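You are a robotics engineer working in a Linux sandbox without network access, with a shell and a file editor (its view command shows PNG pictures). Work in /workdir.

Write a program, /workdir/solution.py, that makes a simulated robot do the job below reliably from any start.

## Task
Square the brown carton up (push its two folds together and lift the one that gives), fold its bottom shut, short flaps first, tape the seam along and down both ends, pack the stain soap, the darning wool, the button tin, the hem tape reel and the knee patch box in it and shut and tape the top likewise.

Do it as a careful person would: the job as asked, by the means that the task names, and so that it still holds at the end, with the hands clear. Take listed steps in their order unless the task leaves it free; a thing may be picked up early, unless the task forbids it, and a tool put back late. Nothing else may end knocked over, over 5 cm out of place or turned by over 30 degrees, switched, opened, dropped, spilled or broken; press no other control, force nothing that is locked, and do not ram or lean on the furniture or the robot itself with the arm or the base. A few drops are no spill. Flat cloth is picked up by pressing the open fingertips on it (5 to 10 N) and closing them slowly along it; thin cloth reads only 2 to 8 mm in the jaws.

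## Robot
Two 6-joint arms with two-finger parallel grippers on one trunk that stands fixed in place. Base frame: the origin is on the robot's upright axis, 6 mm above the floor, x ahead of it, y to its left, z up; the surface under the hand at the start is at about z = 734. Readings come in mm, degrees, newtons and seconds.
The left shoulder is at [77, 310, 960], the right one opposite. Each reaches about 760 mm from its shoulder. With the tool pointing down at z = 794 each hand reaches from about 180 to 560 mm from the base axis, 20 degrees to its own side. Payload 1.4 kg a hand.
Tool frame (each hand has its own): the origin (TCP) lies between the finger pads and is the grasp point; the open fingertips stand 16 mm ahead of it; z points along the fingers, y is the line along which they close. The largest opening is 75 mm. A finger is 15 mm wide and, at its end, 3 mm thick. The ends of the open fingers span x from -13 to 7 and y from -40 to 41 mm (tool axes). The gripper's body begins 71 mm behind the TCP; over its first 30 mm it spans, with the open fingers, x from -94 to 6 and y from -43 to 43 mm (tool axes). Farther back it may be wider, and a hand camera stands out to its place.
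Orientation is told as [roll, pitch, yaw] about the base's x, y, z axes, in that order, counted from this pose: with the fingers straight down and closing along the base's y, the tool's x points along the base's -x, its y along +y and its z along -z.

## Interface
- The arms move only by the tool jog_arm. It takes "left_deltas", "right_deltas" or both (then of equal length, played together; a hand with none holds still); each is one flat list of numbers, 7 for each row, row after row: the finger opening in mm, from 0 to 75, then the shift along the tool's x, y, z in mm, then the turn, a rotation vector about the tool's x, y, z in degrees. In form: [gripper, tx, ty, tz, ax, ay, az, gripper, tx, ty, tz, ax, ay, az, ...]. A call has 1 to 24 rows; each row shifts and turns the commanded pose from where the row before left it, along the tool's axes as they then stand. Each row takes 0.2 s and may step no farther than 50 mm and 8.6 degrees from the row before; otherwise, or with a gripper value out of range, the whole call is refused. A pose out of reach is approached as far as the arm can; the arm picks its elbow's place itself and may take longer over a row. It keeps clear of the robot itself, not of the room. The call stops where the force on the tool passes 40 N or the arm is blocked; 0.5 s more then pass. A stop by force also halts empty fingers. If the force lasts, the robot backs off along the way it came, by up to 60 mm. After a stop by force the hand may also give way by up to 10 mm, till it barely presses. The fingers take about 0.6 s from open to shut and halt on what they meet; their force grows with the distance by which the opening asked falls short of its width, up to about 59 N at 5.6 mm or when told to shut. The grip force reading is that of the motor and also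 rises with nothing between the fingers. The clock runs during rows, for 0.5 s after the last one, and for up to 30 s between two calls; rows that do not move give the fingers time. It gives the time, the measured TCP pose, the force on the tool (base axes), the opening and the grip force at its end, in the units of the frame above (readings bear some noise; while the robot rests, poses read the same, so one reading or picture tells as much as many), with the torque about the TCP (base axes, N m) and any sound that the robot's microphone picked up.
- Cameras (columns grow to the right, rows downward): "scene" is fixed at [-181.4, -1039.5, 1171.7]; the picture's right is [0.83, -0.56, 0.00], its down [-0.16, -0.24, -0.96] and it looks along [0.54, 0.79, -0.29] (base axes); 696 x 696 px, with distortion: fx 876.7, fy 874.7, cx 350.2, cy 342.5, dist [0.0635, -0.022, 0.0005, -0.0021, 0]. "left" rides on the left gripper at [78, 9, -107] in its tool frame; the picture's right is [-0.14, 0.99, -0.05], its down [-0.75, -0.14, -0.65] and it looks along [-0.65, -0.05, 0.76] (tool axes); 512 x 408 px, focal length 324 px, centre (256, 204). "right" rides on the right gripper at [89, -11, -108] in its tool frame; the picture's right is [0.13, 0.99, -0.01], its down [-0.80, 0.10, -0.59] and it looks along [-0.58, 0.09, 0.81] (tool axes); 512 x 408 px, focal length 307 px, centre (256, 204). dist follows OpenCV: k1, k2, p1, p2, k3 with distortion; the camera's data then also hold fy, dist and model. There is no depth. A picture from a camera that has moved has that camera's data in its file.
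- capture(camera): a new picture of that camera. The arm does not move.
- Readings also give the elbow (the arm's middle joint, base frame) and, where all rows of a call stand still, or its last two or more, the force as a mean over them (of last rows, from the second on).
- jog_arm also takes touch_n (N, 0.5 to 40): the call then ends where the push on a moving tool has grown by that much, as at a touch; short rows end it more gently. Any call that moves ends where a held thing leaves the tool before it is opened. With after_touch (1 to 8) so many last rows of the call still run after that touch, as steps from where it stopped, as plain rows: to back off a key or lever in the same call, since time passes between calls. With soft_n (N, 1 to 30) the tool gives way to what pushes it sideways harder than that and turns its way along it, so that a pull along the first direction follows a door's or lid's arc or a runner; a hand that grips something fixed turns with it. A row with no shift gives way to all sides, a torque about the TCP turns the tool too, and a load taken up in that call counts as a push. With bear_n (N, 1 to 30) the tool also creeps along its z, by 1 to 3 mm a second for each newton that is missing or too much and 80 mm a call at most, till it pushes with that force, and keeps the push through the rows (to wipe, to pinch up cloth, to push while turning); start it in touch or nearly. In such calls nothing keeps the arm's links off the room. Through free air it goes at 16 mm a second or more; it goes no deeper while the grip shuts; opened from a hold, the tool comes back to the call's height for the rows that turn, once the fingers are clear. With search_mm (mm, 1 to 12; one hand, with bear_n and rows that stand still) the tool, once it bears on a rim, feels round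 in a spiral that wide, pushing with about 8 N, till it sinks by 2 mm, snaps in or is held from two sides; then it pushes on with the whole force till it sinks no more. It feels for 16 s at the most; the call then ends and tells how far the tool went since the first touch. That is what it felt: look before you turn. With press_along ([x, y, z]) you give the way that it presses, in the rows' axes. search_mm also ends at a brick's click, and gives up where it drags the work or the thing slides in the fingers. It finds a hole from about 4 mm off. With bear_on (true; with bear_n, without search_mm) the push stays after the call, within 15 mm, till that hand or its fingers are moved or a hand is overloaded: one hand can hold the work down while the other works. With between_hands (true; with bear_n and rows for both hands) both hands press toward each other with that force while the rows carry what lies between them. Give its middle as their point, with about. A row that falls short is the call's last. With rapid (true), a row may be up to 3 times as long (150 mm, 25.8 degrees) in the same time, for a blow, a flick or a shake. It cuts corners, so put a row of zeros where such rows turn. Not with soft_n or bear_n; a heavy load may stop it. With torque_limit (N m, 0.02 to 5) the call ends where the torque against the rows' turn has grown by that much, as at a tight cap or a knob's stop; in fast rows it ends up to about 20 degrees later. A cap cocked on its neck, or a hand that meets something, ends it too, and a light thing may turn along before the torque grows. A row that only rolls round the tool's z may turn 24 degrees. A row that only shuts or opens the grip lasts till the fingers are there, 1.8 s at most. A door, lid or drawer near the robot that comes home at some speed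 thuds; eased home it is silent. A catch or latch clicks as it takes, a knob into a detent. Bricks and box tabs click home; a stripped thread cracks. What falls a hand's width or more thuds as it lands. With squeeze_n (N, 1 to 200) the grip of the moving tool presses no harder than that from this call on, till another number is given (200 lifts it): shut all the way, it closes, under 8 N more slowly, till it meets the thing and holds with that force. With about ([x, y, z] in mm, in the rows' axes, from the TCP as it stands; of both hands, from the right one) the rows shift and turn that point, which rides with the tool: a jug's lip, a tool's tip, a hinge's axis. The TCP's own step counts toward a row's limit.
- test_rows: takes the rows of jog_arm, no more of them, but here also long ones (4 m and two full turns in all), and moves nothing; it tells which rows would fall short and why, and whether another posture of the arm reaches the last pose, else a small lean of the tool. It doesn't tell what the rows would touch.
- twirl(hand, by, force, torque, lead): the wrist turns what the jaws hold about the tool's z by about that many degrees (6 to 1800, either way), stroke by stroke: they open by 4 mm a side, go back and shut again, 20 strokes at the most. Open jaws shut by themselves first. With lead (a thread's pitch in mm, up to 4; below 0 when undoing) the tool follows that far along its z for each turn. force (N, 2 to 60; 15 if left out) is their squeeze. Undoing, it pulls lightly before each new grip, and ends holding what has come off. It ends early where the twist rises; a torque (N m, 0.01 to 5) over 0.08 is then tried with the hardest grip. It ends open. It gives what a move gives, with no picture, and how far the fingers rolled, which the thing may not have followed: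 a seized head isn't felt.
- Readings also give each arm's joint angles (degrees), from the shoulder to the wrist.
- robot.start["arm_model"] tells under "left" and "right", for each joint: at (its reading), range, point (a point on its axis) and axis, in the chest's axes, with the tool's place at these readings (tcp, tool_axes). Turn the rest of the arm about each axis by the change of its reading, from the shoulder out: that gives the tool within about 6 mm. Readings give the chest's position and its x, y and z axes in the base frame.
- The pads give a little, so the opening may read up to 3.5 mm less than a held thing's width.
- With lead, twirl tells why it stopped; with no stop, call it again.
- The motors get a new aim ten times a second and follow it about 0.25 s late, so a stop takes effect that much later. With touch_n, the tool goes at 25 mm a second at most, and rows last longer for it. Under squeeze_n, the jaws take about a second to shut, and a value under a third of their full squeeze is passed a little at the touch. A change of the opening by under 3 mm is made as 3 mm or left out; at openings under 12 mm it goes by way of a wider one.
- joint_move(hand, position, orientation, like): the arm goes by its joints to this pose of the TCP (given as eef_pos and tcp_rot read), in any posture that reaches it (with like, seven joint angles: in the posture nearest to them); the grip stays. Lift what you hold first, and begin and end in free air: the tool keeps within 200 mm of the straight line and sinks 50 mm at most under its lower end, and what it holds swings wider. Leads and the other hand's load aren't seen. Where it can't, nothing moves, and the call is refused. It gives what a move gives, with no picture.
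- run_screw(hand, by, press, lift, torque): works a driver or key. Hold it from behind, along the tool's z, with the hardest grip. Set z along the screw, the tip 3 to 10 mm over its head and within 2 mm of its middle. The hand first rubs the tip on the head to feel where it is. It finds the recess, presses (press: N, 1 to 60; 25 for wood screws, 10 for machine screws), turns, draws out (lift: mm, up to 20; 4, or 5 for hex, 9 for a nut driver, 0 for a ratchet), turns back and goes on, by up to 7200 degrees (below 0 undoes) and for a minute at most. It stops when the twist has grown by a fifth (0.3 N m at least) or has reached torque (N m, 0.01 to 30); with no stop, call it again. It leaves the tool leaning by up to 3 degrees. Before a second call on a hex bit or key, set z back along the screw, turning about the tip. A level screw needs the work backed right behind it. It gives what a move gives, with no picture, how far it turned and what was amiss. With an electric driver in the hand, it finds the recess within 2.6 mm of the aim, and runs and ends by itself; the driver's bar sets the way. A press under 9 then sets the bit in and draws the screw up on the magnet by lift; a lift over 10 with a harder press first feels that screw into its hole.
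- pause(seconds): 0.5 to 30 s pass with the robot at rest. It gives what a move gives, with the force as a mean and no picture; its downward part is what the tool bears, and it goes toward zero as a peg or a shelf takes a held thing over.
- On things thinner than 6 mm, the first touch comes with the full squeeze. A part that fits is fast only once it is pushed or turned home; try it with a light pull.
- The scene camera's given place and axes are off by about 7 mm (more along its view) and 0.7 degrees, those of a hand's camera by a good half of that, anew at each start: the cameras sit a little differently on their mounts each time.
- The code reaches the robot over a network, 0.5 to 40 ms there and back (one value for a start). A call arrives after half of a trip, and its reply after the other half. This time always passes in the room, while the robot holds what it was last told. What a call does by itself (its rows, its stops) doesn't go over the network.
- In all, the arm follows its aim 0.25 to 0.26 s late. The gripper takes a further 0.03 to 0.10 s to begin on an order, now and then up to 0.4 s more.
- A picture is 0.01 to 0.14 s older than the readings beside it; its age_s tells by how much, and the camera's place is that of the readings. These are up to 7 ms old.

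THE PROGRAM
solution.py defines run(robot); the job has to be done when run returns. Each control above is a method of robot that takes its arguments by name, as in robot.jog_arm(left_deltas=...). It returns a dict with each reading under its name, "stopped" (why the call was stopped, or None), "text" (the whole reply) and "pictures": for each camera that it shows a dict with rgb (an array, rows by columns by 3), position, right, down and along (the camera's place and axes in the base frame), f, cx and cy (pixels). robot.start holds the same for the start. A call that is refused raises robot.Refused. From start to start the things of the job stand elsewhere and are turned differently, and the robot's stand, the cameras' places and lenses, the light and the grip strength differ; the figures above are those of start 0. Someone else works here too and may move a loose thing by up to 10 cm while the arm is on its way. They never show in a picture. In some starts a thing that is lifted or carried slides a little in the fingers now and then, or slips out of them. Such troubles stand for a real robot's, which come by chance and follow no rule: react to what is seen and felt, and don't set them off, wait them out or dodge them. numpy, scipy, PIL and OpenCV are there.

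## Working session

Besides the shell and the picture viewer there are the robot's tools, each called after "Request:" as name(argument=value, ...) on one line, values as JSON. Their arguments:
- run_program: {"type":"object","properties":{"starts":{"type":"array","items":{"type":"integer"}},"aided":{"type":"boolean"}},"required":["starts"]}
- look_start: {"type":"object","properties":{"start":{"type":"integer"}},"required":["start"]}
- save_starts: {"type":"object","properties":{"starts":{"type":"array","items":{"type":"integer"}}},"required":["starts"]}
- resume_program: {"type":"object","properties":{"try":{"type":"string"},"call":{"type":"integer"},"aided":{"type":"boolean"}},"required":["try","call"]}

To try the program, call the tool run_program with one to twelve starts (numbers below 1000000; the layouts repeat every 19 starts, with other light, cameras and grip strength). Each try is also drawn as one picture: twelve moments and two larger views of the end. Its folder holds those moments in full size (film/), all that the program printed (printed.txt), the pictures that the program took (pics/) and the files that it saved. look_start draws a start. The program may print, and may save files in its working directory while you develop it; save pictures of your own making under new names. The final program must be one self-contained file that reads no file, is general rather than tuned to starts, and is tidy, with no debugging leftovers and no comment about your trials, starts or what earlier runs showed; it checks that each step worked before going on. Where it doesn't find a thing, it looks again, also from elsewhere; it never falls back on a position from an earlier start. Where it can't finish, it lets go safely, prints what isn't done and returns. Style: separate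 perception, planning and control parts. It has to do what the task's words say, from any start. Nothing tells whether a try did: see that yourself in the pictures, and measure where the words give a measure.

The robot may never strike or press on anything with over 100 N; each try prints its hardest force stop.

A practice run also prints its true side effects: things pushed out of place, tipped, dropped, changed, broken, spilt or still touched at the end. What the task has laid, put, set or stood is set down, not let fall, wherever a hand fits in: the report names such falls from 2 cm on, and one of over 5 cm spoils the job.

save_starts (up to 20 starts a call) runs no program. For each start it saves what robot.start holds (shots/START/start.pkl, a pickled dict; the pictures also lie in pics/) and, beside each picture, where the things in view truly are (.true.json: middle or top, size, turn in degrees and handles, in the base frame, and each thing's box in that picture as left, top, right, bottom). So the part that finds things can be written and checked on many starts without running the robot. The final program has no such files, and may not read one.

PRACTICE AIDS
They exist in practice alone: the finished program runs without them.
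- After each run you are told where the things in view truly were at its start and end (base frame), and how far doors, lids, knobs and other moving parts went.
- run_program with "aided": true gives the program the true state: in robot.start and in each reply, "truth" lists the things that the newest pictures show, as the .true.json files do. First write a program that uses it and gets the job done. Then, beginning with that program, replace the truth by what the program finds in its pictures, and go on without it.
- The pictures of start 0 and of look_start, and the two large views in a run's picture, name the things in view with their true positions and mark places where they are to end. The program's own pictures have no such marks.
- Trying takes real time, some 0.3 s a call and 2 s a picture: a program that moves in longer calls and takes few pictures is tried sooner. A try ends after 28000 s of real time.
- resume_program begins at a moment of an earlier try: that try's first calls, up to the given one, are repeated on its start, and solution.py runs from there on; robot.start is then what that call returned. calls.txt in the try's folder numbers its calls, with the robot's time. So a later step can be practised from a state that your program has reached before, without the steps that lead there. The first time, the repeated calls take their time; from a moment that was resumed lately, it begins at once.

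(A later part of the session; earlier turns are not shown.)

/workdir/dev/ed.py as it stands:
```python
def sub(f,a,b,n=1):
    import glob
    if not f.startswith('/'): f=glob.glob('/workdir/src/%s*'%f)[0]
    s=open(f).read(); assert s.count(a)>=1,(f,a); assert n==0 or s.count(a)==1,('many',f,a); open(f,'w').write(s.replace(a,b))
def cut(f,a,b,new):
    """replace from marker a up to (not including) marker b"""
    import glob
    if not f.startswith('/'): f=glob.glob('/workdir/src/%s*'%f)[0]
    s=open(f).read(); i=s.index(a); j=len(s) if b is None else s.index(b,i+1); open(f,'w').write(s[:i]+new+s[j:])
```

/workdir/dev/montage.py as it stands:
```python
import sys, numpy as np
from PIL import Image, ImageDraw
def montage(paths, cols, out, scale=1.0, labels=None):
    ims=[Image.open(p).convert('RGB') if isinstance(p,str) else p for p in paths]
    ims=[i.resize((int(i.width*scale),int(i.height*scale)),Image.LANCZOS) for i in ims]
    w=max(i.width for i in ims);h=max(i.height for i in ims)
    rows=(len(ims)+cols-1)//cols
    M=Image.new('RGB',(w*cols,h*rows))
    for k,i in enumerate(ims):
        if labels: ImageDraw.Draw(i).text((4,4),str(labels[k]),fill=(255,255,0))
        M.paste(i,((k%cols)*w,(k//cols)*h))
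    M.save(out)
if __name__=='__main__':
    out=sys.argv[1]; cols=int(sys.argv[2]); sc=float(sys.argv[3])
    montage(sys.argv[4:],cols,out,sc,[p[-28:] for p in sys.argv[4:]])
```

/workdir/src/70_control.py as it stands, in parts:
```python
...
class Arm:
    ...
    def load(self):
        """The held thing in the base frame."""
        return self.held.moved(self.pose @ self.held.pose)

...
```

```bash
cd /workdir && sed -n 270,582p src/55_plans.py
```

```text
    best, *plan = max((option(k, by) for k in LONG for by in turns), key=lambda found: found[0])
    if best < -10:
        raise Trouble('no posture was found to slide the carton')
    return plan


def side_flaps(carton):
    """The long flap on each hand's side."""
    return dict(zip(HANDS, sorted(LONG, key=lambda k: -carton.wall(k)[1, 3])))


BROKEN_AT, BROKEN_REST, SPRUNG_BACK = 52, 27, 52


def plan_breaking(scene, k):
    """The right hand pinching a long flap, by the flap's angle."""
    carton = scene.carton
    shut, apart = (room(scene, 'right', opening, BUT_TIPS).besides(carton.blocks([k])) for opening in (4, 40))

    def tool(x, angle, out=0):
        at = carton.flap(k, angle) @ shift(x[..., 0], 0, 56 + out)
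        return at @ turn('y', 180 + x[..., 1]) @ turn('z', 180 * (x[..., 2] > 0)) @ shift(-TIP)

    def score(x):
        bent = shut.least(tool(x[:, None], np.linspace(carton.upper[k], BROKEN_AT, 3)), enough=8)
        ease = np.minimum(bent, apart.least(tool(x[:, None], vec(carton.upper[k], BROKEN_REST), 40)))
        return ease - .02 * np.abs(x[:, :2]).sum(1) - over(np.abs(x[:, 0]), 65)

    x = settle(score, (20, 20, 1), np.outer((-1, 0, 1), (50, 65, 0)), 'bend a long flap')
    return lambda *where: tool(x, *where)


def plan_long_flap(scene, hand):
    """Shut fingertips on the outside of this hand's long flap, by the flap's angle."""
    carton = scene.carton
    k, angles = side_flaps(carton)[hand], np.linspace(0, 90, 4)
    outward = axis(carton.wall(k), 'y')
    far_half = Block(frame(place(carton.pose) - 300 * outward, outward, Z), vec(900, 900, 300))
    space = room(scene, hand, 0, BUT_TIPS).besides([far_half, *carton.blocks([k])])
    flap = replace(space, blocks=[carton.flap_block(k, angles)])

    def tool(x, angle, off=0):
        at = shift(place(carton.flap(k, angle) @ shift(0, BOARD / 2 + 1 + off, 60)))
        return at @ spin(x[..., :3]) @ frame(0 * Z, -outward - Z, -Z) @ turn('z', x[..., 3]) @ shift(-TIP)

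    def score(x):
        poses = tool(x[:, None], angles)
        return np.minimum(space.least(poses, tool(x, 0, 25), enough=15), 1.5 * flap.least(poses)) - .03 * norm(x[:, :3])

    x = settle(score, (20, 20, 20, 60), (0, 0, 0, 0), 'fold a long flap')
    return lambda *where: tool(x, *where)


def plan_turning_over(scene):
    """Course of an axle through the long walls and the centre of weight, and the hands at its ends.

    Only the pads grip, not the fingers' slick backs, so one hand must always be square to its wall:
    the left one at first, and the right one when the left has to rise clear of the goods.
    """
    carton, (x, y, yaw) = scene.carton, scene.upturned
    leftward = axis(carton.wall(side_flaps(carton)['left']), 'y')
    start = frame(apply(carton.pose, (0, 0, -14)), Z, np.cross(leftward, Z))
    end = shift(x, y, scene.floor + 14 + (HEIGHT + BOARD) / 2) @ turn('z', yaw)
    by = 45 + wrap(135 - atan2(*axis(inv(start) @ carton.pose, 'z')[::2]))
    share = np.clip(np.arange(-3, 11) / 6, 0, 1)
    course = between(start, end, share)
    course[:, 2, 3] = np.interp(range(14), (0, 3, 9, 13),
                                (start[2, 3], scene.floor + 195, scene.floor + 170, end[2, 3]))
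    checked = [0, 3, 5, 7, 9, 11, 12, 13]

    def grip(hand, side, shifting, duty):
        space = room(scene, hand, 0, BUT_PADS)
        inward = -side * axis(course[checked], 'y') - .05 * Z

        def tool(p, k, off=0):
            tilt = p[..., :2] + p[..., 3:] * np.interp(k, *shifting)[..., None]
            at = course[k] @ shift(0, side * (WIDTH / 2 + BOARD + 2 + off), 0)
            return at @ pointing(tilt[..., 0] - 90 * side, tilt[..., 1], p[..., 2] - side * by * share[k]) @ shift(-TIP)

        def score(p):
            poses = tool(p[:, None], checked)
            edgewise, flatwise = ((axis(poses, name) * inward).sum(-1) for name in 'xy')
            skew = np.max([np.abs(flatwise), .03 - edgewise, edgewise - .35], 0)
            ease = space.least(poses, tool(p[:, None], [0, 13], 25), enough=8)
            return ease - skew**2 @ duty - over(skew, .5).max(1) * 60 - .03 * norm(p[:, 3:])

        starts = [(0, 8, roll, 0, 5) for roll in range(0, 360, 60)]
        p = settle(score, (10, 6, 30, 8, 10), starts, 'turn the carton over', -10, rounds=9)
        return lambda *where: tool(p, *where)

    tools = {'left': grip('left', 1, ((10, 11, 12, 13), (0, .1, .5, 1)), (90, 90, 90, 90, 90, 90, 10, 3)),
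             'right': grip('right', -1, ((3, 9), (0, 1)), (2, 2, 2, 2, 30, 60, 90, 90))}
    return course, tools, carton.moved(end @ turn('y', by) @ inv(start) @ carton.pose)


# ============================================================== planning: taping

GUN_GRIP = shift(-50, HANDLE[1], -5) @ turn('y', 150)
OFF_END = LENGTH / 2 + BOARD + ROLLER_RADIUS

# The roller's course in the lid's frame: along, up, the gun's lean, the force on the carton and
# the direction in which tape is drawn, if it is. It goes round the corners in the air.
Roll = namedtuple('Roll', 'along up lean press draw', defaults=(None,))
READY = Roll(-142, -5, 24, 0)
UP_FAR_END = [Roll(-138, -49, 20, 0), Roll(-OFF_END, -49, 19, 1), Roll(-OFF_END, -48, 19, 5.5),
              *(Roll(-OFF_END, up, 19, 5.5, 90) for up in (-42, -31, -20)), Roll(-OFF_END, -10, 21, 5, 90)]
ROUND_CORNER = [Roll(-OFF_END, 5, 23, 0, 90), Roll(-120, 24, 26, 0, 80), Roll(-103, 27, 28, 0, 45),
                Roll(-97, 12, 30, 2, 0), Roll(-95, 12, 30, 8, 0)]
ONTO_LID = [Roll(-83, 12, 32, 9, 0), Roll(-70, 12, 34, 9, 0), Roll(-70, 12, 34, 9)]
ALONG_SEAM = [Roll(along, 12, 40 + along / 12, 9, 0) for along in (-55, -30, 0, 30, 60, 85, 100)]
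DOWN_NEAR_END = [Roll(106, 12, 50, 6, 0), Roll(120, 12, 50, 0, 0), Roll(134, 4, 50, 0, -30), Roll(135, -8, 50, 0, -60),
                 Roll(OFF_END, -12, 50, 2, -90), Roll(OFF_END, -15, 50, 5.5, -90), Roll(OFF_END, -28, 50, 5.5, -90),
                 Roll(OFF_END, -40, 49, 5.5, -90)]
CUTTING = [Roll(OFF_END, up, lean, 5.5, -90) for up, lean in ((-50, 48), (-54, 41), (-56, 34), (-58, 26), (-59, 18))]
AWAY = [Roll(145, 10, 42, 0), Roll(100, 60, 42, 0)]


def gun_at(lid, roll, skew=(0, 0)):
    """The gun at a point of its course; skew is its turn off the seam's line at the far and at the near end."""
    turned = np.dot(skew, .5 + vec(-.5, .5) * roll.along / OFF_END)
    roller = lid @ shift(roll.along, 0, roll.up) @ turn('z', turned)
    return roller @ turn('y', roll.lean) @ frame(0 * Z, Y, -Z) @ shift(-ROLLER)


def taping_ease(scene, lids, skews=(0, 0), grip=GUN_GRIP):
    """For each lid or skew, the least ease of the left arm on the lid and of the right arm on its way over it."""
    space = Space('right', np.r_[hand_balls('right', 20), Thing(GUN, inv(grip)).balls()], scene.floor, [scene.backdrop])
    extremes = READY, *UP_FAR_END[::5], ROUND_CORNER[1], ALONG_SEAM[-1], *DOWN_NEAR_END[3::3], *CUTTING[::4]
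    right = space.least(*(gun_at(lids, roll, skews) @ grip for roll in extremes))
    return np.minimum(right, joint_room(inverse('left', shift(18 * Z) @ beside_seam(lids))) - 3)


def plan_skew(scene, grip=GUN_GRIP):
    """The least skew with which the gun gets well along the whole seam, and how good that is."""
    skews = np.array(list(product(range(-5, 6), repeat=2)))
    scores = np.minimum(taping_ease(scene, scene.carton.lid, skews, grip), 5) - np.abs(skews).sum(1)
    return skews[scores.argmax()], scores.max()


def plan_taping_place(scene):
    """Place and heading of the carton at which the gun gets all along the seam."""
    tray = scene.things[TRAY].blocks()

    def score(x):
        spot = shift(x[:, 0], x[:, 1], scene.carton.pose[2, 3])
        cartons = [scene.carton.moved(spot @ shift(short * X) @ turn('z', x[:, 2] + astray))
                   for short, astray in ((0, 0), (0, -2), (0, 2), (-18, 0))]
        foot = corners_of(cartons[0].blocks()[:4]) * (1 - Z) + scene.floor * Z
        ease = np.min([taping_ease(scene, carton.lid) for carton in cartons], 0)
        return ease - over(30, block_distance(foot, tray).min(1)) - over(np.abs(x[:, 1] + 165), 30) * .1

    return settle(score, (20, 20, 5), (475, scene.upturned[1], 175), 'tape the carton', -15)


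def plan_straddle(scene):
    """The left hand with a fingertip on each long flap, and its opening, by the flaps' angle."""
    carton, gun = scene.carton, Thing(GUN, gun_at(scene.carton.lid, ONTO_LID[-1]))
    angles = np.linspace(min(carton.upper[1], carton.upper[3]), 90, 3)
    space = room(scene, 'left', 40, BUT_PADS)
    space = space.besides(carton.blocks(range(4)) + [carton.flap_block(k, angles) for k in LONG] + gun.blocks())
    right_arm = arm_balls('right', inverse('right', gun.pose @ GUN_GRIP), hand_balls('right', gun.width))
    taping = replace(space, blocks=[], other=right_arm)

    def tool(x, angle, up=0):
        height = 67 * cos(angle) + BOARD / 2 * (sin(angle) - 1) + up
        return carton.lid @ shift(0, 0, height) @ pointing(180 + x[..., 0], x[..., 1]) @ shift(-TIP)

    def score(x):
        ease = np.minimum(space.least(tool(x[:, None], angles), enough=15), taping.ease(tool(x, 90)))
        return ease - .15 * np.abs(x[:, 0])

    x = settle(score, (10, 10), (-30, 35), 'hold the long flaps down', rounds=6)

    def opening(angle):
        return np.minimum((WIDTH + BOARD * (1 + cos(angle)) - 134 * sin(angle)) / cos(x[0]), 75)

    return lambda *where: tool(x, *where), opening


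def beside_seam(lid):
    """The left fingertips on the lid, clear of the passing gun."""
    return lid @ shift(-40, -58, 0) @ pointing(125, 40) @ shift(-TIP)


# ============================================================== planning: the goods

Pick = namedtuple('Pick', 'hand way grip opening strained', defaults=(False,))

# Places along the carton, across it away from the robot, and above its floor. What stands tall is in the middle,
# where the short flaps pass it as they are creased.
SLOTS = {'stain soap': (-44, 31, 0), 'darning wool': (-8, -32, 0), 'button tin': (-6, -33, 40),
         'hem tape reel': (40, 33, 0), 'knee patch box': (0, 34, 28)}
OUT_OF_CARTON = 25, 25, 30, 40, 40, 40


def grip_on(thing, tilt):
    """The tool in a thing's frame, tilted about the line along which it closes."""
    return shift(0, 0, abs(thing.half[2] - 14)) @ turn('y', 180 + tilt) @ shift(2, 0, -9)


def wide_opening(thing):
    return min(max(thing.width + 18, 55), 75)


def plan_way_up(scene, hand, thing, tool):
    """A hand's way up from a lying thing."""
    return way_out(room(scene, hand, wide_opening(thing), BUT_PADS, thing.name), tool, Z, (35, 45))


def resting(thing, lean, tip):
    """A thing's pose, counted from its place at rest, when it stands tilted on an edge."""
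    return shift(0, 0, thing.half[1] * np.abs(sin(lean)) + thing.half[0] * np.abs(sin(tip))) @ spin(vec(lean, tip, 0))


def plan_putting_back(scene, hand, held):
    """The way up from where a held thing lay; it is set down tilted or turned only if the arm needs that."""
    def tool(x):
        there = scene.things[held.name].pose @ turn('z', x[..., 2])
        return there @ resting(held, x[..., 0], x[..., 1]) @ inv(held.pose)

    x = best_of(lambda x: np.minimum(joint_room(inverse(hand, tool(x))), 2) - .2 * np.abs(x).sum(1), (4, 4, 6))[0]
    return plan_way_up(scene, hand, held, tool(x))


def stretch(hand, tools):
    """How far the elbow is opened beyond where the arm moves true."""
    return over(-inverse(hand, tools)[..., 2], 28)


def plan_pick(scene, hand, thing, tilt=None):
    """How a hand takes a thing, with that tilt if one is given and as wide as there is room; None if it cannot."""
    def grip(x):
        spun = x[..., 2] if thing.round else 180 * np.round(x[..., 2] / 180)
        return turn('z', spun), grip_on(thing, x[..., 0] if tilt is None else tilt + 0 * x[..., 0])

    def tool(x):
        spun, held = grip(x)
        return thing.pose @ spun @ turn('x', x[..., 1]) @ held

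    def score(space, x):
        cost = np.abs(x[:, :2]) @ (.03, .25) + over(np.abs(x[:, :2]), (35, 12)).sum(1) + .12 * stretch(hand, tool(x))
        return space.least(tool(x), shift(0, 0, 30) @ tool(x), enough=6) - cost

    for spare, needed in ((26, 1), (20, 0), (15, -3)):
        opening = min(thing.width + spare, 75)
        space = room(scene, hand, opening, without=thing.name).besides(scene.carton.blocks())
        space.floor -= 10
        space.blocks = [block for block in space.blocks if block.paint != 'wood']
        x, best = best_of(partial(score, space), (15, 6, 120))
        if space.ease(tool(x)) > needed and best > -10:
            strained = stretch(hand, tool(x)) > 12 or abs(x[1]) > 6
            way = way_out(space, tool(x), Z, OUT_OF_CARTON if scene.holds(thing) else (35, 40))
            return Pick(hand, way, grip(x)[1], opening, strained and not scene.holds(thing))
    return None


def stowing_tilt(thing):
    """The tilt of the grip at which the hand fits in the carton over a thing's place."""
    return 3 - abs(SLOTS[thing.name][0]) / 2


def plan_stowing(scene, held):
    """The right hand's way from the held thing's place in the carton up into the open."""
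    carton, (along, across, up) = scene.carton, SLOTS[held.name]
    bottom = carton.pose @ turn('z', 180 * (carton.pose[0, 1] < 0)) @ shift(0, 0, 6 - HEIGHT / 2)
    slot = bottom @ shift(along, across, up + held.half[2]) @ turn('z', 180 * (along < 0))
    shaft = [Block(block.pose @ shift(0, 60, 0), block.half + (0, 60, 0))
             for k in range(4) for block in (carton.wall_block(k), carton.flap_block(k))]
    space = replace(room(scene, 'right', held.width, BUT_TIPS), blocks=shaft)
    beside = [block for block in scene.blocks(held.name) if block.pose[2, 3] + block.half[2] > slot[2, 3]]
    balls = held.balls()

    def tool(x):
        return slot @ shift(x[..., 2], x[..., 3], 0) @ resting(held, x[..., 0], x[..., 1]) @ inv(held.pose)

    def score(x):
        free = (block_distance(apply(tool(x), balls[:, :3]), beside) - balls[:, 3]).min(1)
        cost = .1 * np.abs(x).sum(1) + over(np.abs(x), (10, 10, 10, 5)).sum(1)
        return space.least(tool(x), enough=10) - over(9, free) - cost

    x = settle(score, (6, 3, 4, 3), (0, 0, 0, 0), f'put the {held.name} in the carton', -15, rounds=7)
    return way_out(space, tool(x), Z, OUT_OF_CARTON)


def plan_handing_on(scene, thing, tilt):
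    """The left hand's pick, and its way up from a free place where it can leave the thing for the right one."""
    tray, pick = scene.things[TRAY], plan_pick(scene, 'left', thing)
    if pick is None:
        raise Trouble(f'the {thing.name} is out of reach')
    others = [block for block in scene.blocks(thing.name) if block.paint != 'wood'] + scene.carton.blocks()
    left, right = (Space(hand, hand_balls(hand, 72), scene.floor - 10, others) for hand in HANDS)
    footprint = list(product((-1, -.5, 0, .5, 1), (-1, 0, 1), [0])) * thing.half

    def spot(x):
        flat = shift(x[..., 0], x[..., 1], 0) @ turn('z', x[..., 2])
        outside = (np.abs(apply(inv(tray.pose) @ flat, CORNERS * thing.half)[..., :2]) - tray.half[:2]).max(-1)
        on_tray = outside.max(-1) < 0
        margin = np.where(on_tray, 8 - outside.max(-1), outside.min(-1))
        return shift(0, 0, scene.floor + on_tray * 2 * tray.half[2] + thing.half[2]) @ flat, margin

    def giving(x):
        return spot(x)[0] @ resting(thing, x[..., 3], x[..., 4]) @ pick.grip

    def score(x):
        there, margin = spot(x)
        grips = [there @ turn('z', spun) @ grip_on(thing, tilt) for spun in (0, 180)]
        taking = [right.least(tools, enough=10) - .3 * stretch('right', tools) for tools in grips]
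        free = block_distance(apply(there, footprint), others).min(1) - 8
        ease = np.min([left.least(giving(x)), np.max(taking, 0), margin, free], 0)
        return ease - over(350, x[:, 0]) - .3 * np.abs(x[:, 3:]).sum(1) - .1 * stretch('left', giving(x))

    x = settle(score, (70, 70, 120, 3, 3), (420, 10, 0, 0, 0), f'hand the {thing.name} on', -4, count=1000)
    return pick, way_out(left, giving(x), Z, (35, 40))
```

```bash
cd /workdir && cat > /tmp/e.py <<'EOF'
from ed import *
sub('55', """SLOTS = {'stain soap': (-44, 31, 0), 'darning wool': (-8, -32, 0), 'button tin': (-6, -33, 40),
         'hem tape reel': (40, 33, 0), 'knee patch box': (0, 34, 28)}""", """SLOTS = {'stain soap': (-36, 31, 0), 'darning wool': (-10, -32, 0), 'button tin': (50, 32, 0),
         'hem tape reel': (-6, -33, 40), 'knee patch box': (6, 34, 28)}""")
EOF
dev/py /tmp/e.py; cat dev/pics.py; cat runs/079_start129/printed.txt; sed -n 680,740p runs/079_start129/calls.txt | cut -c1-150; ls runs/079_start129/pics | tail -40
```

```text
import sys,glob,os,subprocess
sys.path.insert(0,'/workdir/dev')
from montage import *
import argparse
ap=argparse.ArgumentParser();ap.add_argument('-r',default=None);ap.add_argument('-c',type=int,default=3);ap.add_argument('-w',type=int,default=512);ap.add_argument('-k',default='');ap.add_argument('-b',default=None);ap.add_argument('-s',default=':');ap.add_argument('-o',default='a')
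a=ap.parse_args()
d=glob.glob('/workdir/runs/%s_*'%a.r)[0] if a.r else subprocess.getoutput('/workdir/dev/last')
fs=sorted(glob.glob(d+'/pics/*.png'),key=lambda f:int(os.path.basename(f).split('_')[0]))
fs=[f for f in fs if '/000_' not in f and a.k in os.path.basename(f)]
fs=eval('fs[%s]'%a.s) if ':' in a.s else [fs[i] for i in eval('[%s]'%a.s)]
ims=[]
for f in fs:
    i=Image.open(f)
    if 'scene' in f:
        if a.b: i=i.crop(eval(a.b))
    else: i=i.rotate(180)
    ims.append(i.resize((a.w,int(a.w*i.height/i.width)),Image.LANCZOS))
montage(ims,a.c,'/workdir/view/%s.png'%a.o,1,[os.path.basename(f) for f in fs])
Setback: the fingers missed the flap.
Setback: the fingers missed the hem tape reel.
Setback: the hem tape reel met something on its way down.
Setback: the fingers did not get round the knee patch box.
Not done: pack the goods, fold the top shut, tape the top (the carton was not found).
680 1408.5 s jog_arm
681 1409.4 s jog_arm
682 1411.5 s jog_arm
683 1416.9 s jog_arm
684 1419.6 s jog_arm
685 1424.0 s jog_arm
686 1425.7 s jog_arm
687 1427.9 s jog_arm
688 1429.2 s jog_arm
689 1430.1 s jog_arm
690 1431.9 s jog_arm
691 1434.4 s jog_arm
692 1437.4 s jog_arm
693 1437.4 s capture
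694 1441.8 s jog_arm
695 1447.3 s jog_arm
696 1450.7 s jog_arm
697 1450.7 s capture
698 1456.3 s jog_arm
699 1458.0 s jog_arm
700 1462.2 s jog_arm
701 1462.2 s capture
702 1462.4 s capture
703 1466.8 s jog_arm
704 1472.4 s jog_arm
705 1475.5 s jog_arm
706 1477.3 s jog_arm
707 1478.2 s jog_arm
708 1480.1 s jog_arm
709 1481.1 s jog_arm
710 1482.4 s jog_arm
711 1487.9 s jog_arm
712 1489.8 s jog_arm
713 1493.4 s jog_arm
714 1493.4 s capture
715 1493.4 s capture
716 1498.2 s jog_arm
717 1503.6 s jog_arm
718 1505.7 s jog_arm
719 1510.9 s jog_arm
720 1510.9 s capture
721 1510.9 s capture
722 1517.4 s jog_arm
723 1518.3 s jog_arm
724 1522.9 s jog_arm
725 1522.9 s capture
726 1522.9 s capture
727 1525.6 s jog_arm
728 1530.2 s jog_arm
729 1535.5 s jog_arm
730 1536.3 s jog_arm
706_left.json
706_left.png
707_right.json
707_right.png
710_left.json
710_left.png
714_right.json
714_right.png
715_right.json
715_right.png
726_right.json
726_right.png
728_right.json
728_right.png
730_right.json
730_right.png
731_left.json
731_left.png
733_left.json
733_left.png
753_left.json
753_left.png
757_right.json
757_right.png
761_left.json
761_left.png
762_left.json
762_left.png
775_left.json
775_left.png
776_right.json
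776_right.png
781_left.json
781_left.png
782_right.json
782_right.png
786_left.json
786_left.png
787_right.json
787_right.png
```

```bash
cd /workdir && cat src/35_fitting* src/40_finding*
```

```text
# ============================================================== perception: fitting models to pictures

# A tint is how much redder than green and how much yellower than blue a colour is, in percent.
# Each paint has its palest tint, and how far its hue may stray.
PAINTS = {'card': (15, 31, .25), 'wood': (13, 26, .25), 'tape': (28, 50, .25), 'red': (50, 28, .2),
          'yellow': (6, 70, .2), 'purple': (10, -19, .5), 'teal': (-26, -14, .15), 'green': (-20, 9, .2)}
GLOSSY = ('yellow', 'purple', 'teal', 'green')      # glare may wash these out
Light = namedtuple('Light', 'white table')
Marks = namedtuple('Marks', 'vectors kind block')
Sight = namedtuple('Sight', 'spots pixel across slant bare length area')
Tally = namedtuple('Tally', 'hit length painted area')
FACE, CREASE, OUTLINE = range(3)


def tint_of(balanced):
    return np.log(balanced + np.float32(.03)) @ np.float32([[100, 50], [-100, 50], [0, -100]])


def likeness(picture, paint, palette):
    """For each pixel, from -1 to 1, how much more it looks like the paint than like the table or the room."""
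    if paint is None or palette is None:
        return np.zeros(picture.free.shape, np.int8)
    light = palette[picture.hand]
    balanced = cv2.GaussianBlur(picture.rgb / np.float32(light.white), (0, 0), 1.2)
    red, yellow = np.moveaxis(tint_of(balanced), -1, 0)

    def off(tint, palest, deepest):
        a, b = tint[0], tint[1] / 2
        depth = np.clip((red * a + yellow / 2 * b) / (a * a + b * b + 1), palest, deepest)
        return np.sqrt((red - depth * a)**2 + (yellow / 2 - depth * b)**2)

    if paint == 'white':
        return np.clip(np.minimum(3 - off((0, 0), 0, 0) / 4, 8 * balanced[..., 1] - 3), -1, .5)
    room = np.minimum(off(light.table, -.5, 1.2), 6 + PAINTS[paint][2] * off((0, 0), 0, 0))
    glare = np.clip(np.maximum(balanced / 1.2, picture.rgb / 250).max(-1) * 10 - 9, 0, paint in GLOSSY)
    return np.clip((room - off(PAINTS[paint], 1, 6)) / 5, glare - 1, 1) * np.minimum(8 * balanced.max(-1), 1)


@cache
def marks_on(half, drum, spacing):
    """Marks on a block's faces and edges: a place, a step along the edge and the normals on both sides of each."""
    def spread(a, b, apart):
        count = int(norm(b - a) / apart + .7)
        return [a + (b - a) * (k + .5) / count for k in range(count)]

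    def edge(a, b, kind, *normals, share=1):
        spots = spread(a, b, spacing)
        return [(kind, (spot, share * (b - a) / len(spots), *normals)) for spot in spots]

    def face(a, b, up, normal):
        spots = [spot for foot in spread(a, b, 2 * spacing) for spot in spread(foot, foot + up, 2 * spacing)]
        area = normal * norm(b - a) * norm(up) / max(len(spots), 1)
        return [(FACE, (spot, 0 * Z, area, area)) for spot in spots if not drum or norm(spot[:2]) < half[0]]

    half = vec(*half)
    angles = np.arange(0, 360, 20) if drum else vec(45, 135, 225, 315)
    ring = vec(cos(angles), sin(angles), 0) * half * (1.015 if drum else 2**.5)
    normals = unit(np.cross(np.roll(ring, -1, 0) - ring, Z))
    board, top, marks = half.min() < 5, half * Z, []
    for k, (a, b) in enumerate(zip(ring, np.roll(ring, -1, 0))):
        marks += edge(a + top, b + top, OUTLINE if board else CREASE, normals[k], Z)
        marks += edge(a - top, b - top, CREASE, normals[k], -Z)
        marks += edge(a - top, a + top, OUTLINE if drum or board else CREASE, normals[k], normals[k - 1],
                      share=.6 if board else 1)
        marks += [] if drum else face(a - top, b - top, 2 * top, normals[k])
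    for side in (1, -1):
        marks += face(half * (-1, -1, side), half * (1, -1, side), 2 * half * Y, side * Z)
    return tuple(map(np.array, zip(*marks)))


def marks_of(blocks, spacing):
    """All marks of a body, so arranged that one product with its blocks' poses places them."""
    parts = []
    for k, block in enumerate(blocks):
        kind, own = marks_on(tuple(block.half), block.drum, spacing)
        slots = np.zeros((4, len(blocks), 4, len(kind)), np.float32)
        slots[:, k, :3], slots[0, k, 3] = own.transpose(1, 2, 0), 1
        parts.append((slots.reshape(4, 4 * len(blocks), -1), kind, np.full(len(kind), k)))
    return Marks(*(np.concatenate(part, -1) for part in zip(*compress(parts, (block.paint for block in blocks)))))


def sight_of(picture, marks, blocks, around=None):
    """Where the marks fall in each trial of a body, and how many pixels of edge or face each one shows.

    Blocks hide marks only if those around the body are given.
    """
    poses = np.concatenate(np.broadcast_arrays(*(block.pose for block in blocks)), -1)
    rows = np.float32(inv(picture.pose) @ poses).reshape(-1, 4, poses.shape[-1])[:, :3].swapaxes(0, 1)
    at, along, first, second = (rows @ vectors for vectors in marks.vectors)
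    facing, other_facing, scale = -(at * first).sum(0), -(at * second).sum(0), picture.focal / np.maximum(at[2], 30)
    spots = at[:2] * scale + np.float32(picture.centre)[:, None, None]
    along = (along[:2] - at[:2] * along[2] * scale / picture.focal) * scale
    length = np.sqrt(along[0]**2 + along[1]**2 + 1e-9)
    bare = np.where(marks.kind == OUTLINE, facing * other_facing < 0, np.maximum(facing, other_facing) > 0)
    for k, (pose, half, _, drum) in enumerate([] if around is None else blocks + around):
        into = np.float32(inv(pose) @ picture.pose).reshape(-1, 4, 4)[:, :3]
        slow = 1 / (into[..., :3] @ at.swapaxes(0, 1) + 1e-6)
        middle, reach = -into[..., 3:] * slow, np.abs(slow) * np.float32(half * (1 - .2 * drum * (1 - Z)) + .5)[:, None]
        enter, leave = (middle - reach).max(1), (middle + reach).min(1)
        bare &= (enter > np.minimum(leave, 1)) | (leave < 0) | (marks.block == k)
    pixel = picture.pixel(spots)
    seen = picture.free[pixel] & (at[2] > 30) & bare
    slant = np.int8(np.arctan2(along[1], along[0]) * (SLANTS / np.pi) + (SLANTS + .5)) % SLANTS
    area = facing * scale**3 / picture.focal
    return Sight(spots, pixel, np.array([-along[1], along[0]]) / length, slant, bare,
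                 length * (seen & (marks.kind != FACE)), area * (seen & (marks.kind == FACE)))


class Match:
    """Weighs poses and shapes of a body against the edges and colours in some pictures."""

    def __init__(self, pictures, body, palette=None, around=()):
        blocks = body.blocks()
        self.pictures, self.palette, self.around = pictures, palette, list(around)
        self.marks = marks_of(blocks, 5 if max(blocks[0].half) < 70 else 14)
        self.common = .8 if palette and blocks[0].paint == 'card' else 0     # much else is brown, too
        self.paints = []
        for picture in pictures:
            maps = {paint: likeness(picture, paint, palette) for paint in {block.paint for block in blocks}}
            self.paints.append(np.array(list(maps.values())))
        self.layer = np.array([list(maps).index(block.paint) for block in blocks])

    def tally(self, body, blur, marks=None):
        """Given each picture's marks, nothing is taken to hide them."""
        blocks, sums = body.blocks(), 0
        hits = np.float32(np.exp(-(np.arange(256) / 4 / blur)**2 / 2))
        for picture, paints, own in zip(self.pictures, self.paints, marks or [self.marks] * len(self.pictures)):
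            sight = sight_of(picture, own, blocks, None if marks else self.around)
            sums += np.sum([sight.length * hits[picture.edges[(sight.slant, *sight.pixel)]], sight.length,
                            sight.area * paints[(self.layer[own.block], *sight.pixel)], sight.area], -1)
        return Tally(*sums)

    def score(self, body, blur=1.5, marks=None):
        tally = self.tally(body, blur, marks)
        return tally.hit - .35 * tally.length + (tally.painted - (0 if marks else self.common) * tally.area) / 20

    def confirms(self, body):
        """Enough edges must fit; the better they do, the more the colour may be off."""
        hit, length, painted, area = np.ravel(self.tally(body, 1.5))
        return hit > .52 * length + 20 and painted >= -(.1 + 1.5 * over(hit / length, .65)) * area

    def best(self, bodies, blur=1.5):
        return max(bodies, key=lambda body: self.score(body, blur)[0])

    def sweep(self, body, reach, step, turns, blur, count=3):
        """The best few places of the body on a level grid about where it is."""
        turned, marks = nudged(body, vec(0, 0, 0, 0, 0, turns)).blocks(), []
        for picture in self.pictures:
            bare = sight_of(picture, self.marks, turned, self.around).bare.mean(0) > .3
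            kept = np.random.default_rng(0).permutation(np.flatnonzero(bare))[:200]
            marks.append(Marks(*(part[..., kept] for part in self.marks)))
        xs, ys = (step * np.arange(-(r // step), r // step + 1) for r in np.broadcast_to(reach, 2))
        trials = np.array([(x, y, 0, 0, 0, yaw) for x in xs for y in ys for yaw in turns], float)
        scores = np.concatenate([self.score(nudged(body, some), blur, marks)
                                 for some in np.array_split(trials, len(trials) // 250 + 1)])
        found = []
        for _ in range(count):
            peak = trials[scores.argmax()]
            scores[norm((trials - peak) / (step, step, 1, 1, 1, 8)) < 2.5] = -np.inf
            found.append(nudged(body, peak))
        return found

    def refine(self, build, spread, blurs=(6, 5, 4, 3, 3, 2, 2, 1.5, 1.5)):
        """The body, built from parameters that lie about so far from zero, whose edges fit best."""
        spread, offsets = np.array(spread, float), np.arange(-15, 16)
        x, steps = 0 * spread, .1 * np.eye(len(spread) + 1, len(spread), -1)
        for blur in blurs:
            trials = build(x + steps).blocks()
            blocks = [block._replace(pose=block.pose.reshape(-1, 4, 4)[0]) for block in trials]
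            stiffness, pull = np.diag(spread**-2), -x / spread**2
            for picture in self.pictures:
                shown = sight_of(picture, self.marks, blocks, self.around).length[0] > 0
                sight = sight_of(picture, Marks(*(part[..., shown] for part in self.marks)), trials)
                spots, across = sight.spots[:, :1], sight.across[:, :1]
                away = picture.edges[(sight.slant[0], *picture.pixel(spots + offsets[:, None] * across))] / 4
                shares = np.exp(-2 * away**2 - (offsets[:, None] / blur)**2 / 2)
                slopes = ((sight.spots[:, 1:] - spots) * across).sum(0) / .1
                weights = sight.length[0] / 25 / blur / (shares.sum(0) + .3)
                stiffness += slopes * weights * shares.sum(0) @ slopes.T
                pull += slopes * weights @ (offsets @ shares)
            x += np.linalg.solve(stiffness, pull)
        return build(x)


def nudged(body, x):
    """The body shifted, and turned about its middle, by the first six parameters."""
    middle = place(body.pose)
    return body.moved(shift(middle + x[..., :3]) @ spin(x[..., 3:6]) @ shift(-middle) @ body.pose)
# ============================================================== perception: finding things

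def palette_of(views, carton):
    """Each camera's white and its tint of the table, as told by the flat carton's colour."""
    palette = {}
    on_card = apply(carton.left_fold, list(product(range(30, 350, 20), range(-100, 101, 20), [10])))
    beside = apply(carton.left_fold, list(product(range(30, 400, 10), (-160, -145, 145, 160), [0])))
    for hand in HANDS:
        card, table = (np.nanmedian([view.colours(spots) for view in views if view.hand == hand], (0, 1))
                       for spots in (on_card, beside))
        white = card * (1.13, 1.36, 1.83)
        palette[hand] = Light(white, tint_of(table / white))
    return palette


def find_flat(views, body, heights, reach, turns):
    """Find a flat body by its edges: roughly as seen from overhead at some heights, then exactly in the views."""
    match, top, found = Match(views, body), corners_of(body.blocks())[:, 2].max(), []
    for height in heights:
        overhead = Match([Overhead(views, height)], body)
        for peak in overhead.sweep(body.moved(shift(0, 0, height - top) @ body.pose), reach, 10, turns, 3):
            found.append(overhead.refine(partial(nudged, peak), (10, 10, .1, .1, .1, 5), (3, 2, 2)))
    body = match.refine(partial(nudged, match.best(found, 3)), (20, 20, 10, .5, .5, 8))
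    return body if match.confirms(body) else None


def best_views(views, middle):
    """The views in the order of how much they show of the table about a point."""
    spots = middle + list(product(range(-140, 141, 35), range(-100, 101, 25), [0]))
    return sorted(views, key=lambda view: -np.isfinite(view.colours(spots)).sum() * unit(place(view.pose) - middle)[2])


def find_scene(views):
    """The flat carton, the tray to its left with the goods on it, and the gun to its right; None if one is missing."""
    flat = Carton(np.eye(4)).lying(shift(470, 25, 0) @ turn('z', -90), 2)
    carton = find_flat(views, flat, TABLE_AT_MOST - vec(12, 21, 30), (150, 250), np.arange(-44, 45, 4))
    if not carton:
        return None
    floor, fold = carton.pose[2, 3] - flat.pose[2, 3], carton.left_fold[1, 3]
    tray = find_flat(views, Thing(TRAY, shift(460, fold + 160, 0)), [floor + 6], 130, np.arange(-90, 90, 4))
    if not tray:
        return None
    scene = Scene(floor, carton, {TRAY: tray}, palette_of(views, carton))
    for guess in [Thing(GUN, shift(460, fold - 520, 0))] + [Thing(name, tray.pose) for name in GOODS]:
        guess = scene.resting(guess)
        best = best_views(views, place(guess.pose))
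        scene.things[guess.name] = find_thing(best[:5], scene, guess, 160) or find_thing(best[4:10], scene, guess, 160)
        if not scene.things[guess.name]:
            return None
    return scene


def set_down(carton, floor):
    """The carton on the table, on the side that is nearest to facing it."""
    sides = [axis(carton.pose, 'z'), axis(carton.wall(0), 'y'), axis(carton.wall(1), 'y')]
    up = max((side * np.sign(side[2]) for side in sides), key=lambda side: side[2])
    carton = nudged(carton, np.r_[0 * Z, np.degrees(np.cross(up, Z))])
    return carton.moved(shift(0, 0, floor - corners_of(carton.blocks())[:, 2].min()) @ carton.pose)


def sheared(carton, corner):
    return carton.lying(carton.left_fold, corner) if carton.pose[2, 1] > .9 else replace(carton, corner=corner)


def shows_tape(view, light, carton):
    """Whether the seam is of a deeper orange than the flaps beside it, nearly all the way."""
    on, off = (tint_of(view.colours(apply(carton.lid, vec(np.arange(-100, 101, 10)[:, None], np.r_[ys, -ys], 0)))
                       / light.white).mean(1) @ (1, .3) for ys in (np.arange(6, 13), np.arange(45, 59, 2)))
    return carton.pose[2, 2] > .9 and (on > off + 12).sum() > 4 + 3 * (on <= off + 12).sum()


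def fit_carton(match, guess):
    """Search the carton's place, the angle of its walls and of each flap by turns, then refine them together."""
    def scan(build, values, blur):
        return build(values[match.score(build(values), blur).argmax()])

    def reshaped(carton, blur):
        if carton.pose[2, 1] > .9:
            return scan(partial(sheared, carton), np.arange(2., 105, 2), blur)
        for k in LONG + SHORT if free_flaps else ():
            angles = np.arange(-12., 96 if k in LONG else 115, 3)
            scores = match.score(carton.folded([k], angles), blur) - 2 * np.minimum(np.abs(angles - guess.upper[k]), 25)
            carton = carton.folded([k], angles[scores.argmax()])
        return carton

    def refined(carton, blurs):
        def build(x):
            walls = nudged(sheared(carton, carton.corner + x[..., 6]), x)
            return replace(walls, upper=tuple((carton.upper + x[..., 7:]).T))
        return match.refine(build, [20, 20, 2, .4, .4, 8, 5] + [4 if free_flaps else .5] * 4, blurs)

    free_flaps = guess.pose[2, 2] > .9 and not guess.shut
    peaks = match.sweep(guess, 130, 16, np.arange(-32, 33, 8), 6, 2)
    carton = match.best([refined(reshaped(peak, 4), (7, 6, 5, 4, 3, 3)) for peak in [guess] + peaks])
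    return refined(reshaped(carton, 2), (3, 2, 2, 1.5, 1.5))


def find_carton(views, scene, guesses, carried=()):
    match = Match(views, guesses[0], scene.palette, [*scene.screens(), *carried])
    fits = [fit_carton(match, set_down(replace(guess, taped=False), scene.floor)) for guess in guesses]
    taped = [replace(fit, taped=True) for fit in fits
             if fit.shut and any(shows_tape(view, scene.palette[view.hand], fit) for view in views)]
    carton = match.best(list(filter(match.confirms, taped)) or fits)
    return carton if match.confirms(carton) else None


def find_thing(views, scene, guess, reach):
    """The thing within reach of where it was; a box may have been tipped over."""
    def fit(tipped):
        thing = scene.resting(replace(guess, tipped=tipped))
        match = Match(views, thing, scene.palette, scene.screens(thing.name))
        if thing.name == GUN:
            peaks = match.sweep(thing, reach, 10, np.arange(-48, 49, 6), 4)
        else:
            peaks = match.sweep(thing, reach, 8, [0] if thing.round else np.arange(-90, 90, 12), 4)
        thing = match.best([match.refine(partial(nudged, scene.resting(peak)), (10, 10, 1.5, .4, .4, 8))
                            for peak in [thing] + peaks])
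        return thing if match.confirms(thing) else None

    may_tip = guess.name in GOODS and not guess.round and len(views) > 1
    return fit(guess.tipped) or (fit(not guess.tipped) if may_tip else None)


def find_held(views, guess):
    """Between the fingers, a thing can only slide and turn in the plane of the pads."""
    def slid(x):
        return guess.moved(guess.pose @ shift(guess.handle + x[..., :3]) @ turn('y', x[..., 3]) @ shift(-guess.handle))

    def fit(spread):
        first = best_of(lambda x: match.score(slid(x), 3) - 8 * ((x / spread)**2).sum(1), spread, 0, 4, 200)[0]
        return match.refine(lambda x: slid(first + x), (3, .8, 2.5, 2.5), (4, 3, 3, 2, 2))

    match = Match(views, guess)
    return next(filter(match.confirms, map(fit, ((6, 1.5, 5, 5), (18, 1.5, 8, 10)))), None)


NOTICED = 12        # a smaller shift may be no more than the cameras' own error


def apart(one, other):
    return norm((corners_of(one.blocks()) - corners_of(other.blocks()))[:, :2]).mean()


def still_there(views, scene, body, carried=()):
    """The body where the pictures show it; None if they speak against its being about where it is believed to be."""
    match = Match(views, body, scene.palette, [*scene.screens(body.name), *carried])
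    found = match.refine(partial(nudged, body), (6, 6, 2, .5, .5, 3), (9, 8, 7, 6, 5, 4, 3, 3))
    hit, length = np.ravel(match.tally(found, 3))[:2]
    return found if apart(found, body) < 2 * NOTICED and hit > .6 * length - 50 else None
```

```bash
cd /workdir && cat > dev/pp.py <<'EOF'
"""pp.py RUN_startN cols width first last : montage of the program's pictures"""
import sys,glob,os
sys.path.insert(0,'/workdir/dev')
from montage import *
d,c,w,a,b=sys.argv[1],*map(int,sys.argv[2:6])
fs=sorted(glob.glob('/workdir/runs/'+d+'/pics/*.png'),key=lambda f:int(os.path.basename(f).split('_')[0]))
fs=[f for f in fs if a<=int(os.path.basename(f).split('_')[0])<=b]
ims=[Image.open(f).rotate(180).resize((w,w*408//512),Image.LANCZOS) for f in fs]
montage(ims,c,'/workdir/view/a.png',1,[os.path.basename(f) for f in fs])
EOF
python3 dev/pp.py 079_start129 4 400 726 790; sed -n 640,682p runs/079_start129/calls.txt | cut -c1-150 | tr '\n' ';'
```

```text
640 1317.9 s jog_arm;641 1319.6 s jog_arm;642 1320.9 s jog_arm;643 1326.3 s jog_arm;644 1327.0 s jog_arm;645 1332.4 s jog_arm;646 1337.8 s jog_arm;647 1341.5 s jog_arm;648 1341.5 s capture;649 1341.5 s capture;650 1345.2 s jog_arm;651 1345.2 s capture;652 1350.9 s jog_arm;653 1356.5 s jog_arm;654 1357.2 s jog_arm;655 1357.2 s capture;656 1357.2 s capture;657 1359.3 s jog_arm;658 1364.6 s jog_arm;659 1366.1 s jog_arm;660 1367.4 s jog_arm;661 1368.3 s jog_arm;662 1374.7 s jog_arm;663 1380.2 s jog_arm;664 1381.5 s jog_arm;665 1386.9 s jog_arm;666 1391.4 s jog_arm;667 1391.4 s capture;668 1393.6 s jog_arm;669 1393.6 s capture;670 1396.1 s jog_arm;671 1396.1 s capture;672 1396.3 s capture;673 1399.6 s jog_arm;674 1399.6 s capture;675 1401.6 s jog_arm;676 1402.5 s jog_arm;677 1404.5 s jog_arm;678 1405.4 s jog_arm;679 1407.5 s jog_arm;680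 1408.5 s jog_arm;681 1409.4 s jog_arm;682 1411.5 s jog_arm;
```

View /workdir/view/a.png

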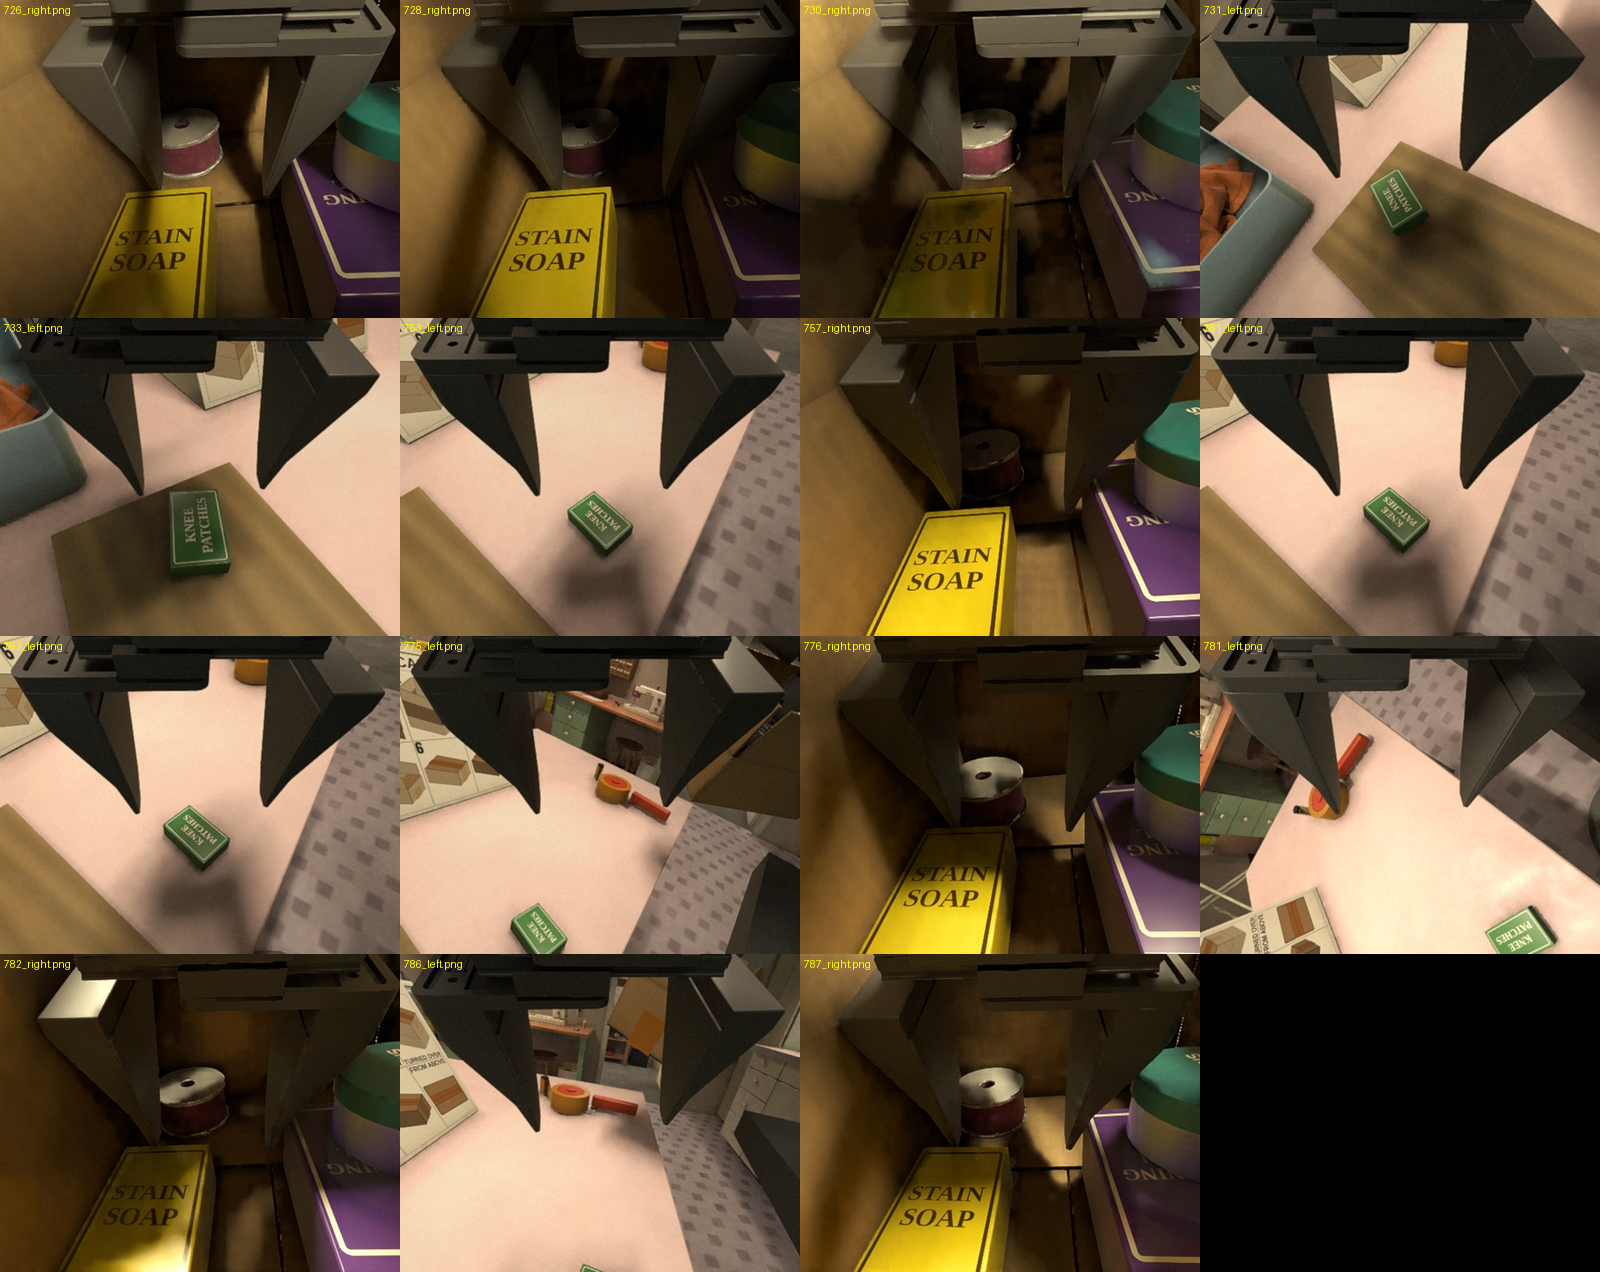

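```bash
cd /workdir && python3 dev/pp.py 079_start129 4 400 680 726; ls runs/079_start129/ runs/079_start129/film; for f in 715 726 728 730; do python3 -c "
import json;d=json.load(open('runs/079_start129/pics/${f}_right.json'));print({k:d[k] for k in d if k in ('position','along','right')})"; done
```

```text
runs/079_start129/:
calls.txt
film
film.png
pics
printed.txt
solution.py

runs/079_start129/film:
00_0s.png
01_39s.png
02_94s.png
03_153s.png
04_246s.png
05_346s.png
06_542s.png
07_753s.png
08_931s.png
09_1093s.png
10_1345s.png
11_1536s.png
{'position': [440.2, -123.6, 1036.3], 'right': [0.9748, 0.1725, 0.1412], 'along': [0.2201, -0.845, -0.4873]}
{'position': [458.9, -238.3, 1058.9], 'right': [-0.9403, -0.3385, 0.0361], 'along': [-0.0876, 0.1383, -0.9865]}
{'position': [407.2, -292.0, 1121.0], 'right': [-0.9586, -0.249, -0.1386], 'along': [0.0601, 0.2987, -0.9524]}
{'position': [404.3, -198.3, 1125.9], 'right': [-0.8498, -0.5267, -0.0197], 'along': [0.0159, 0.0117, -0.9998]}
```

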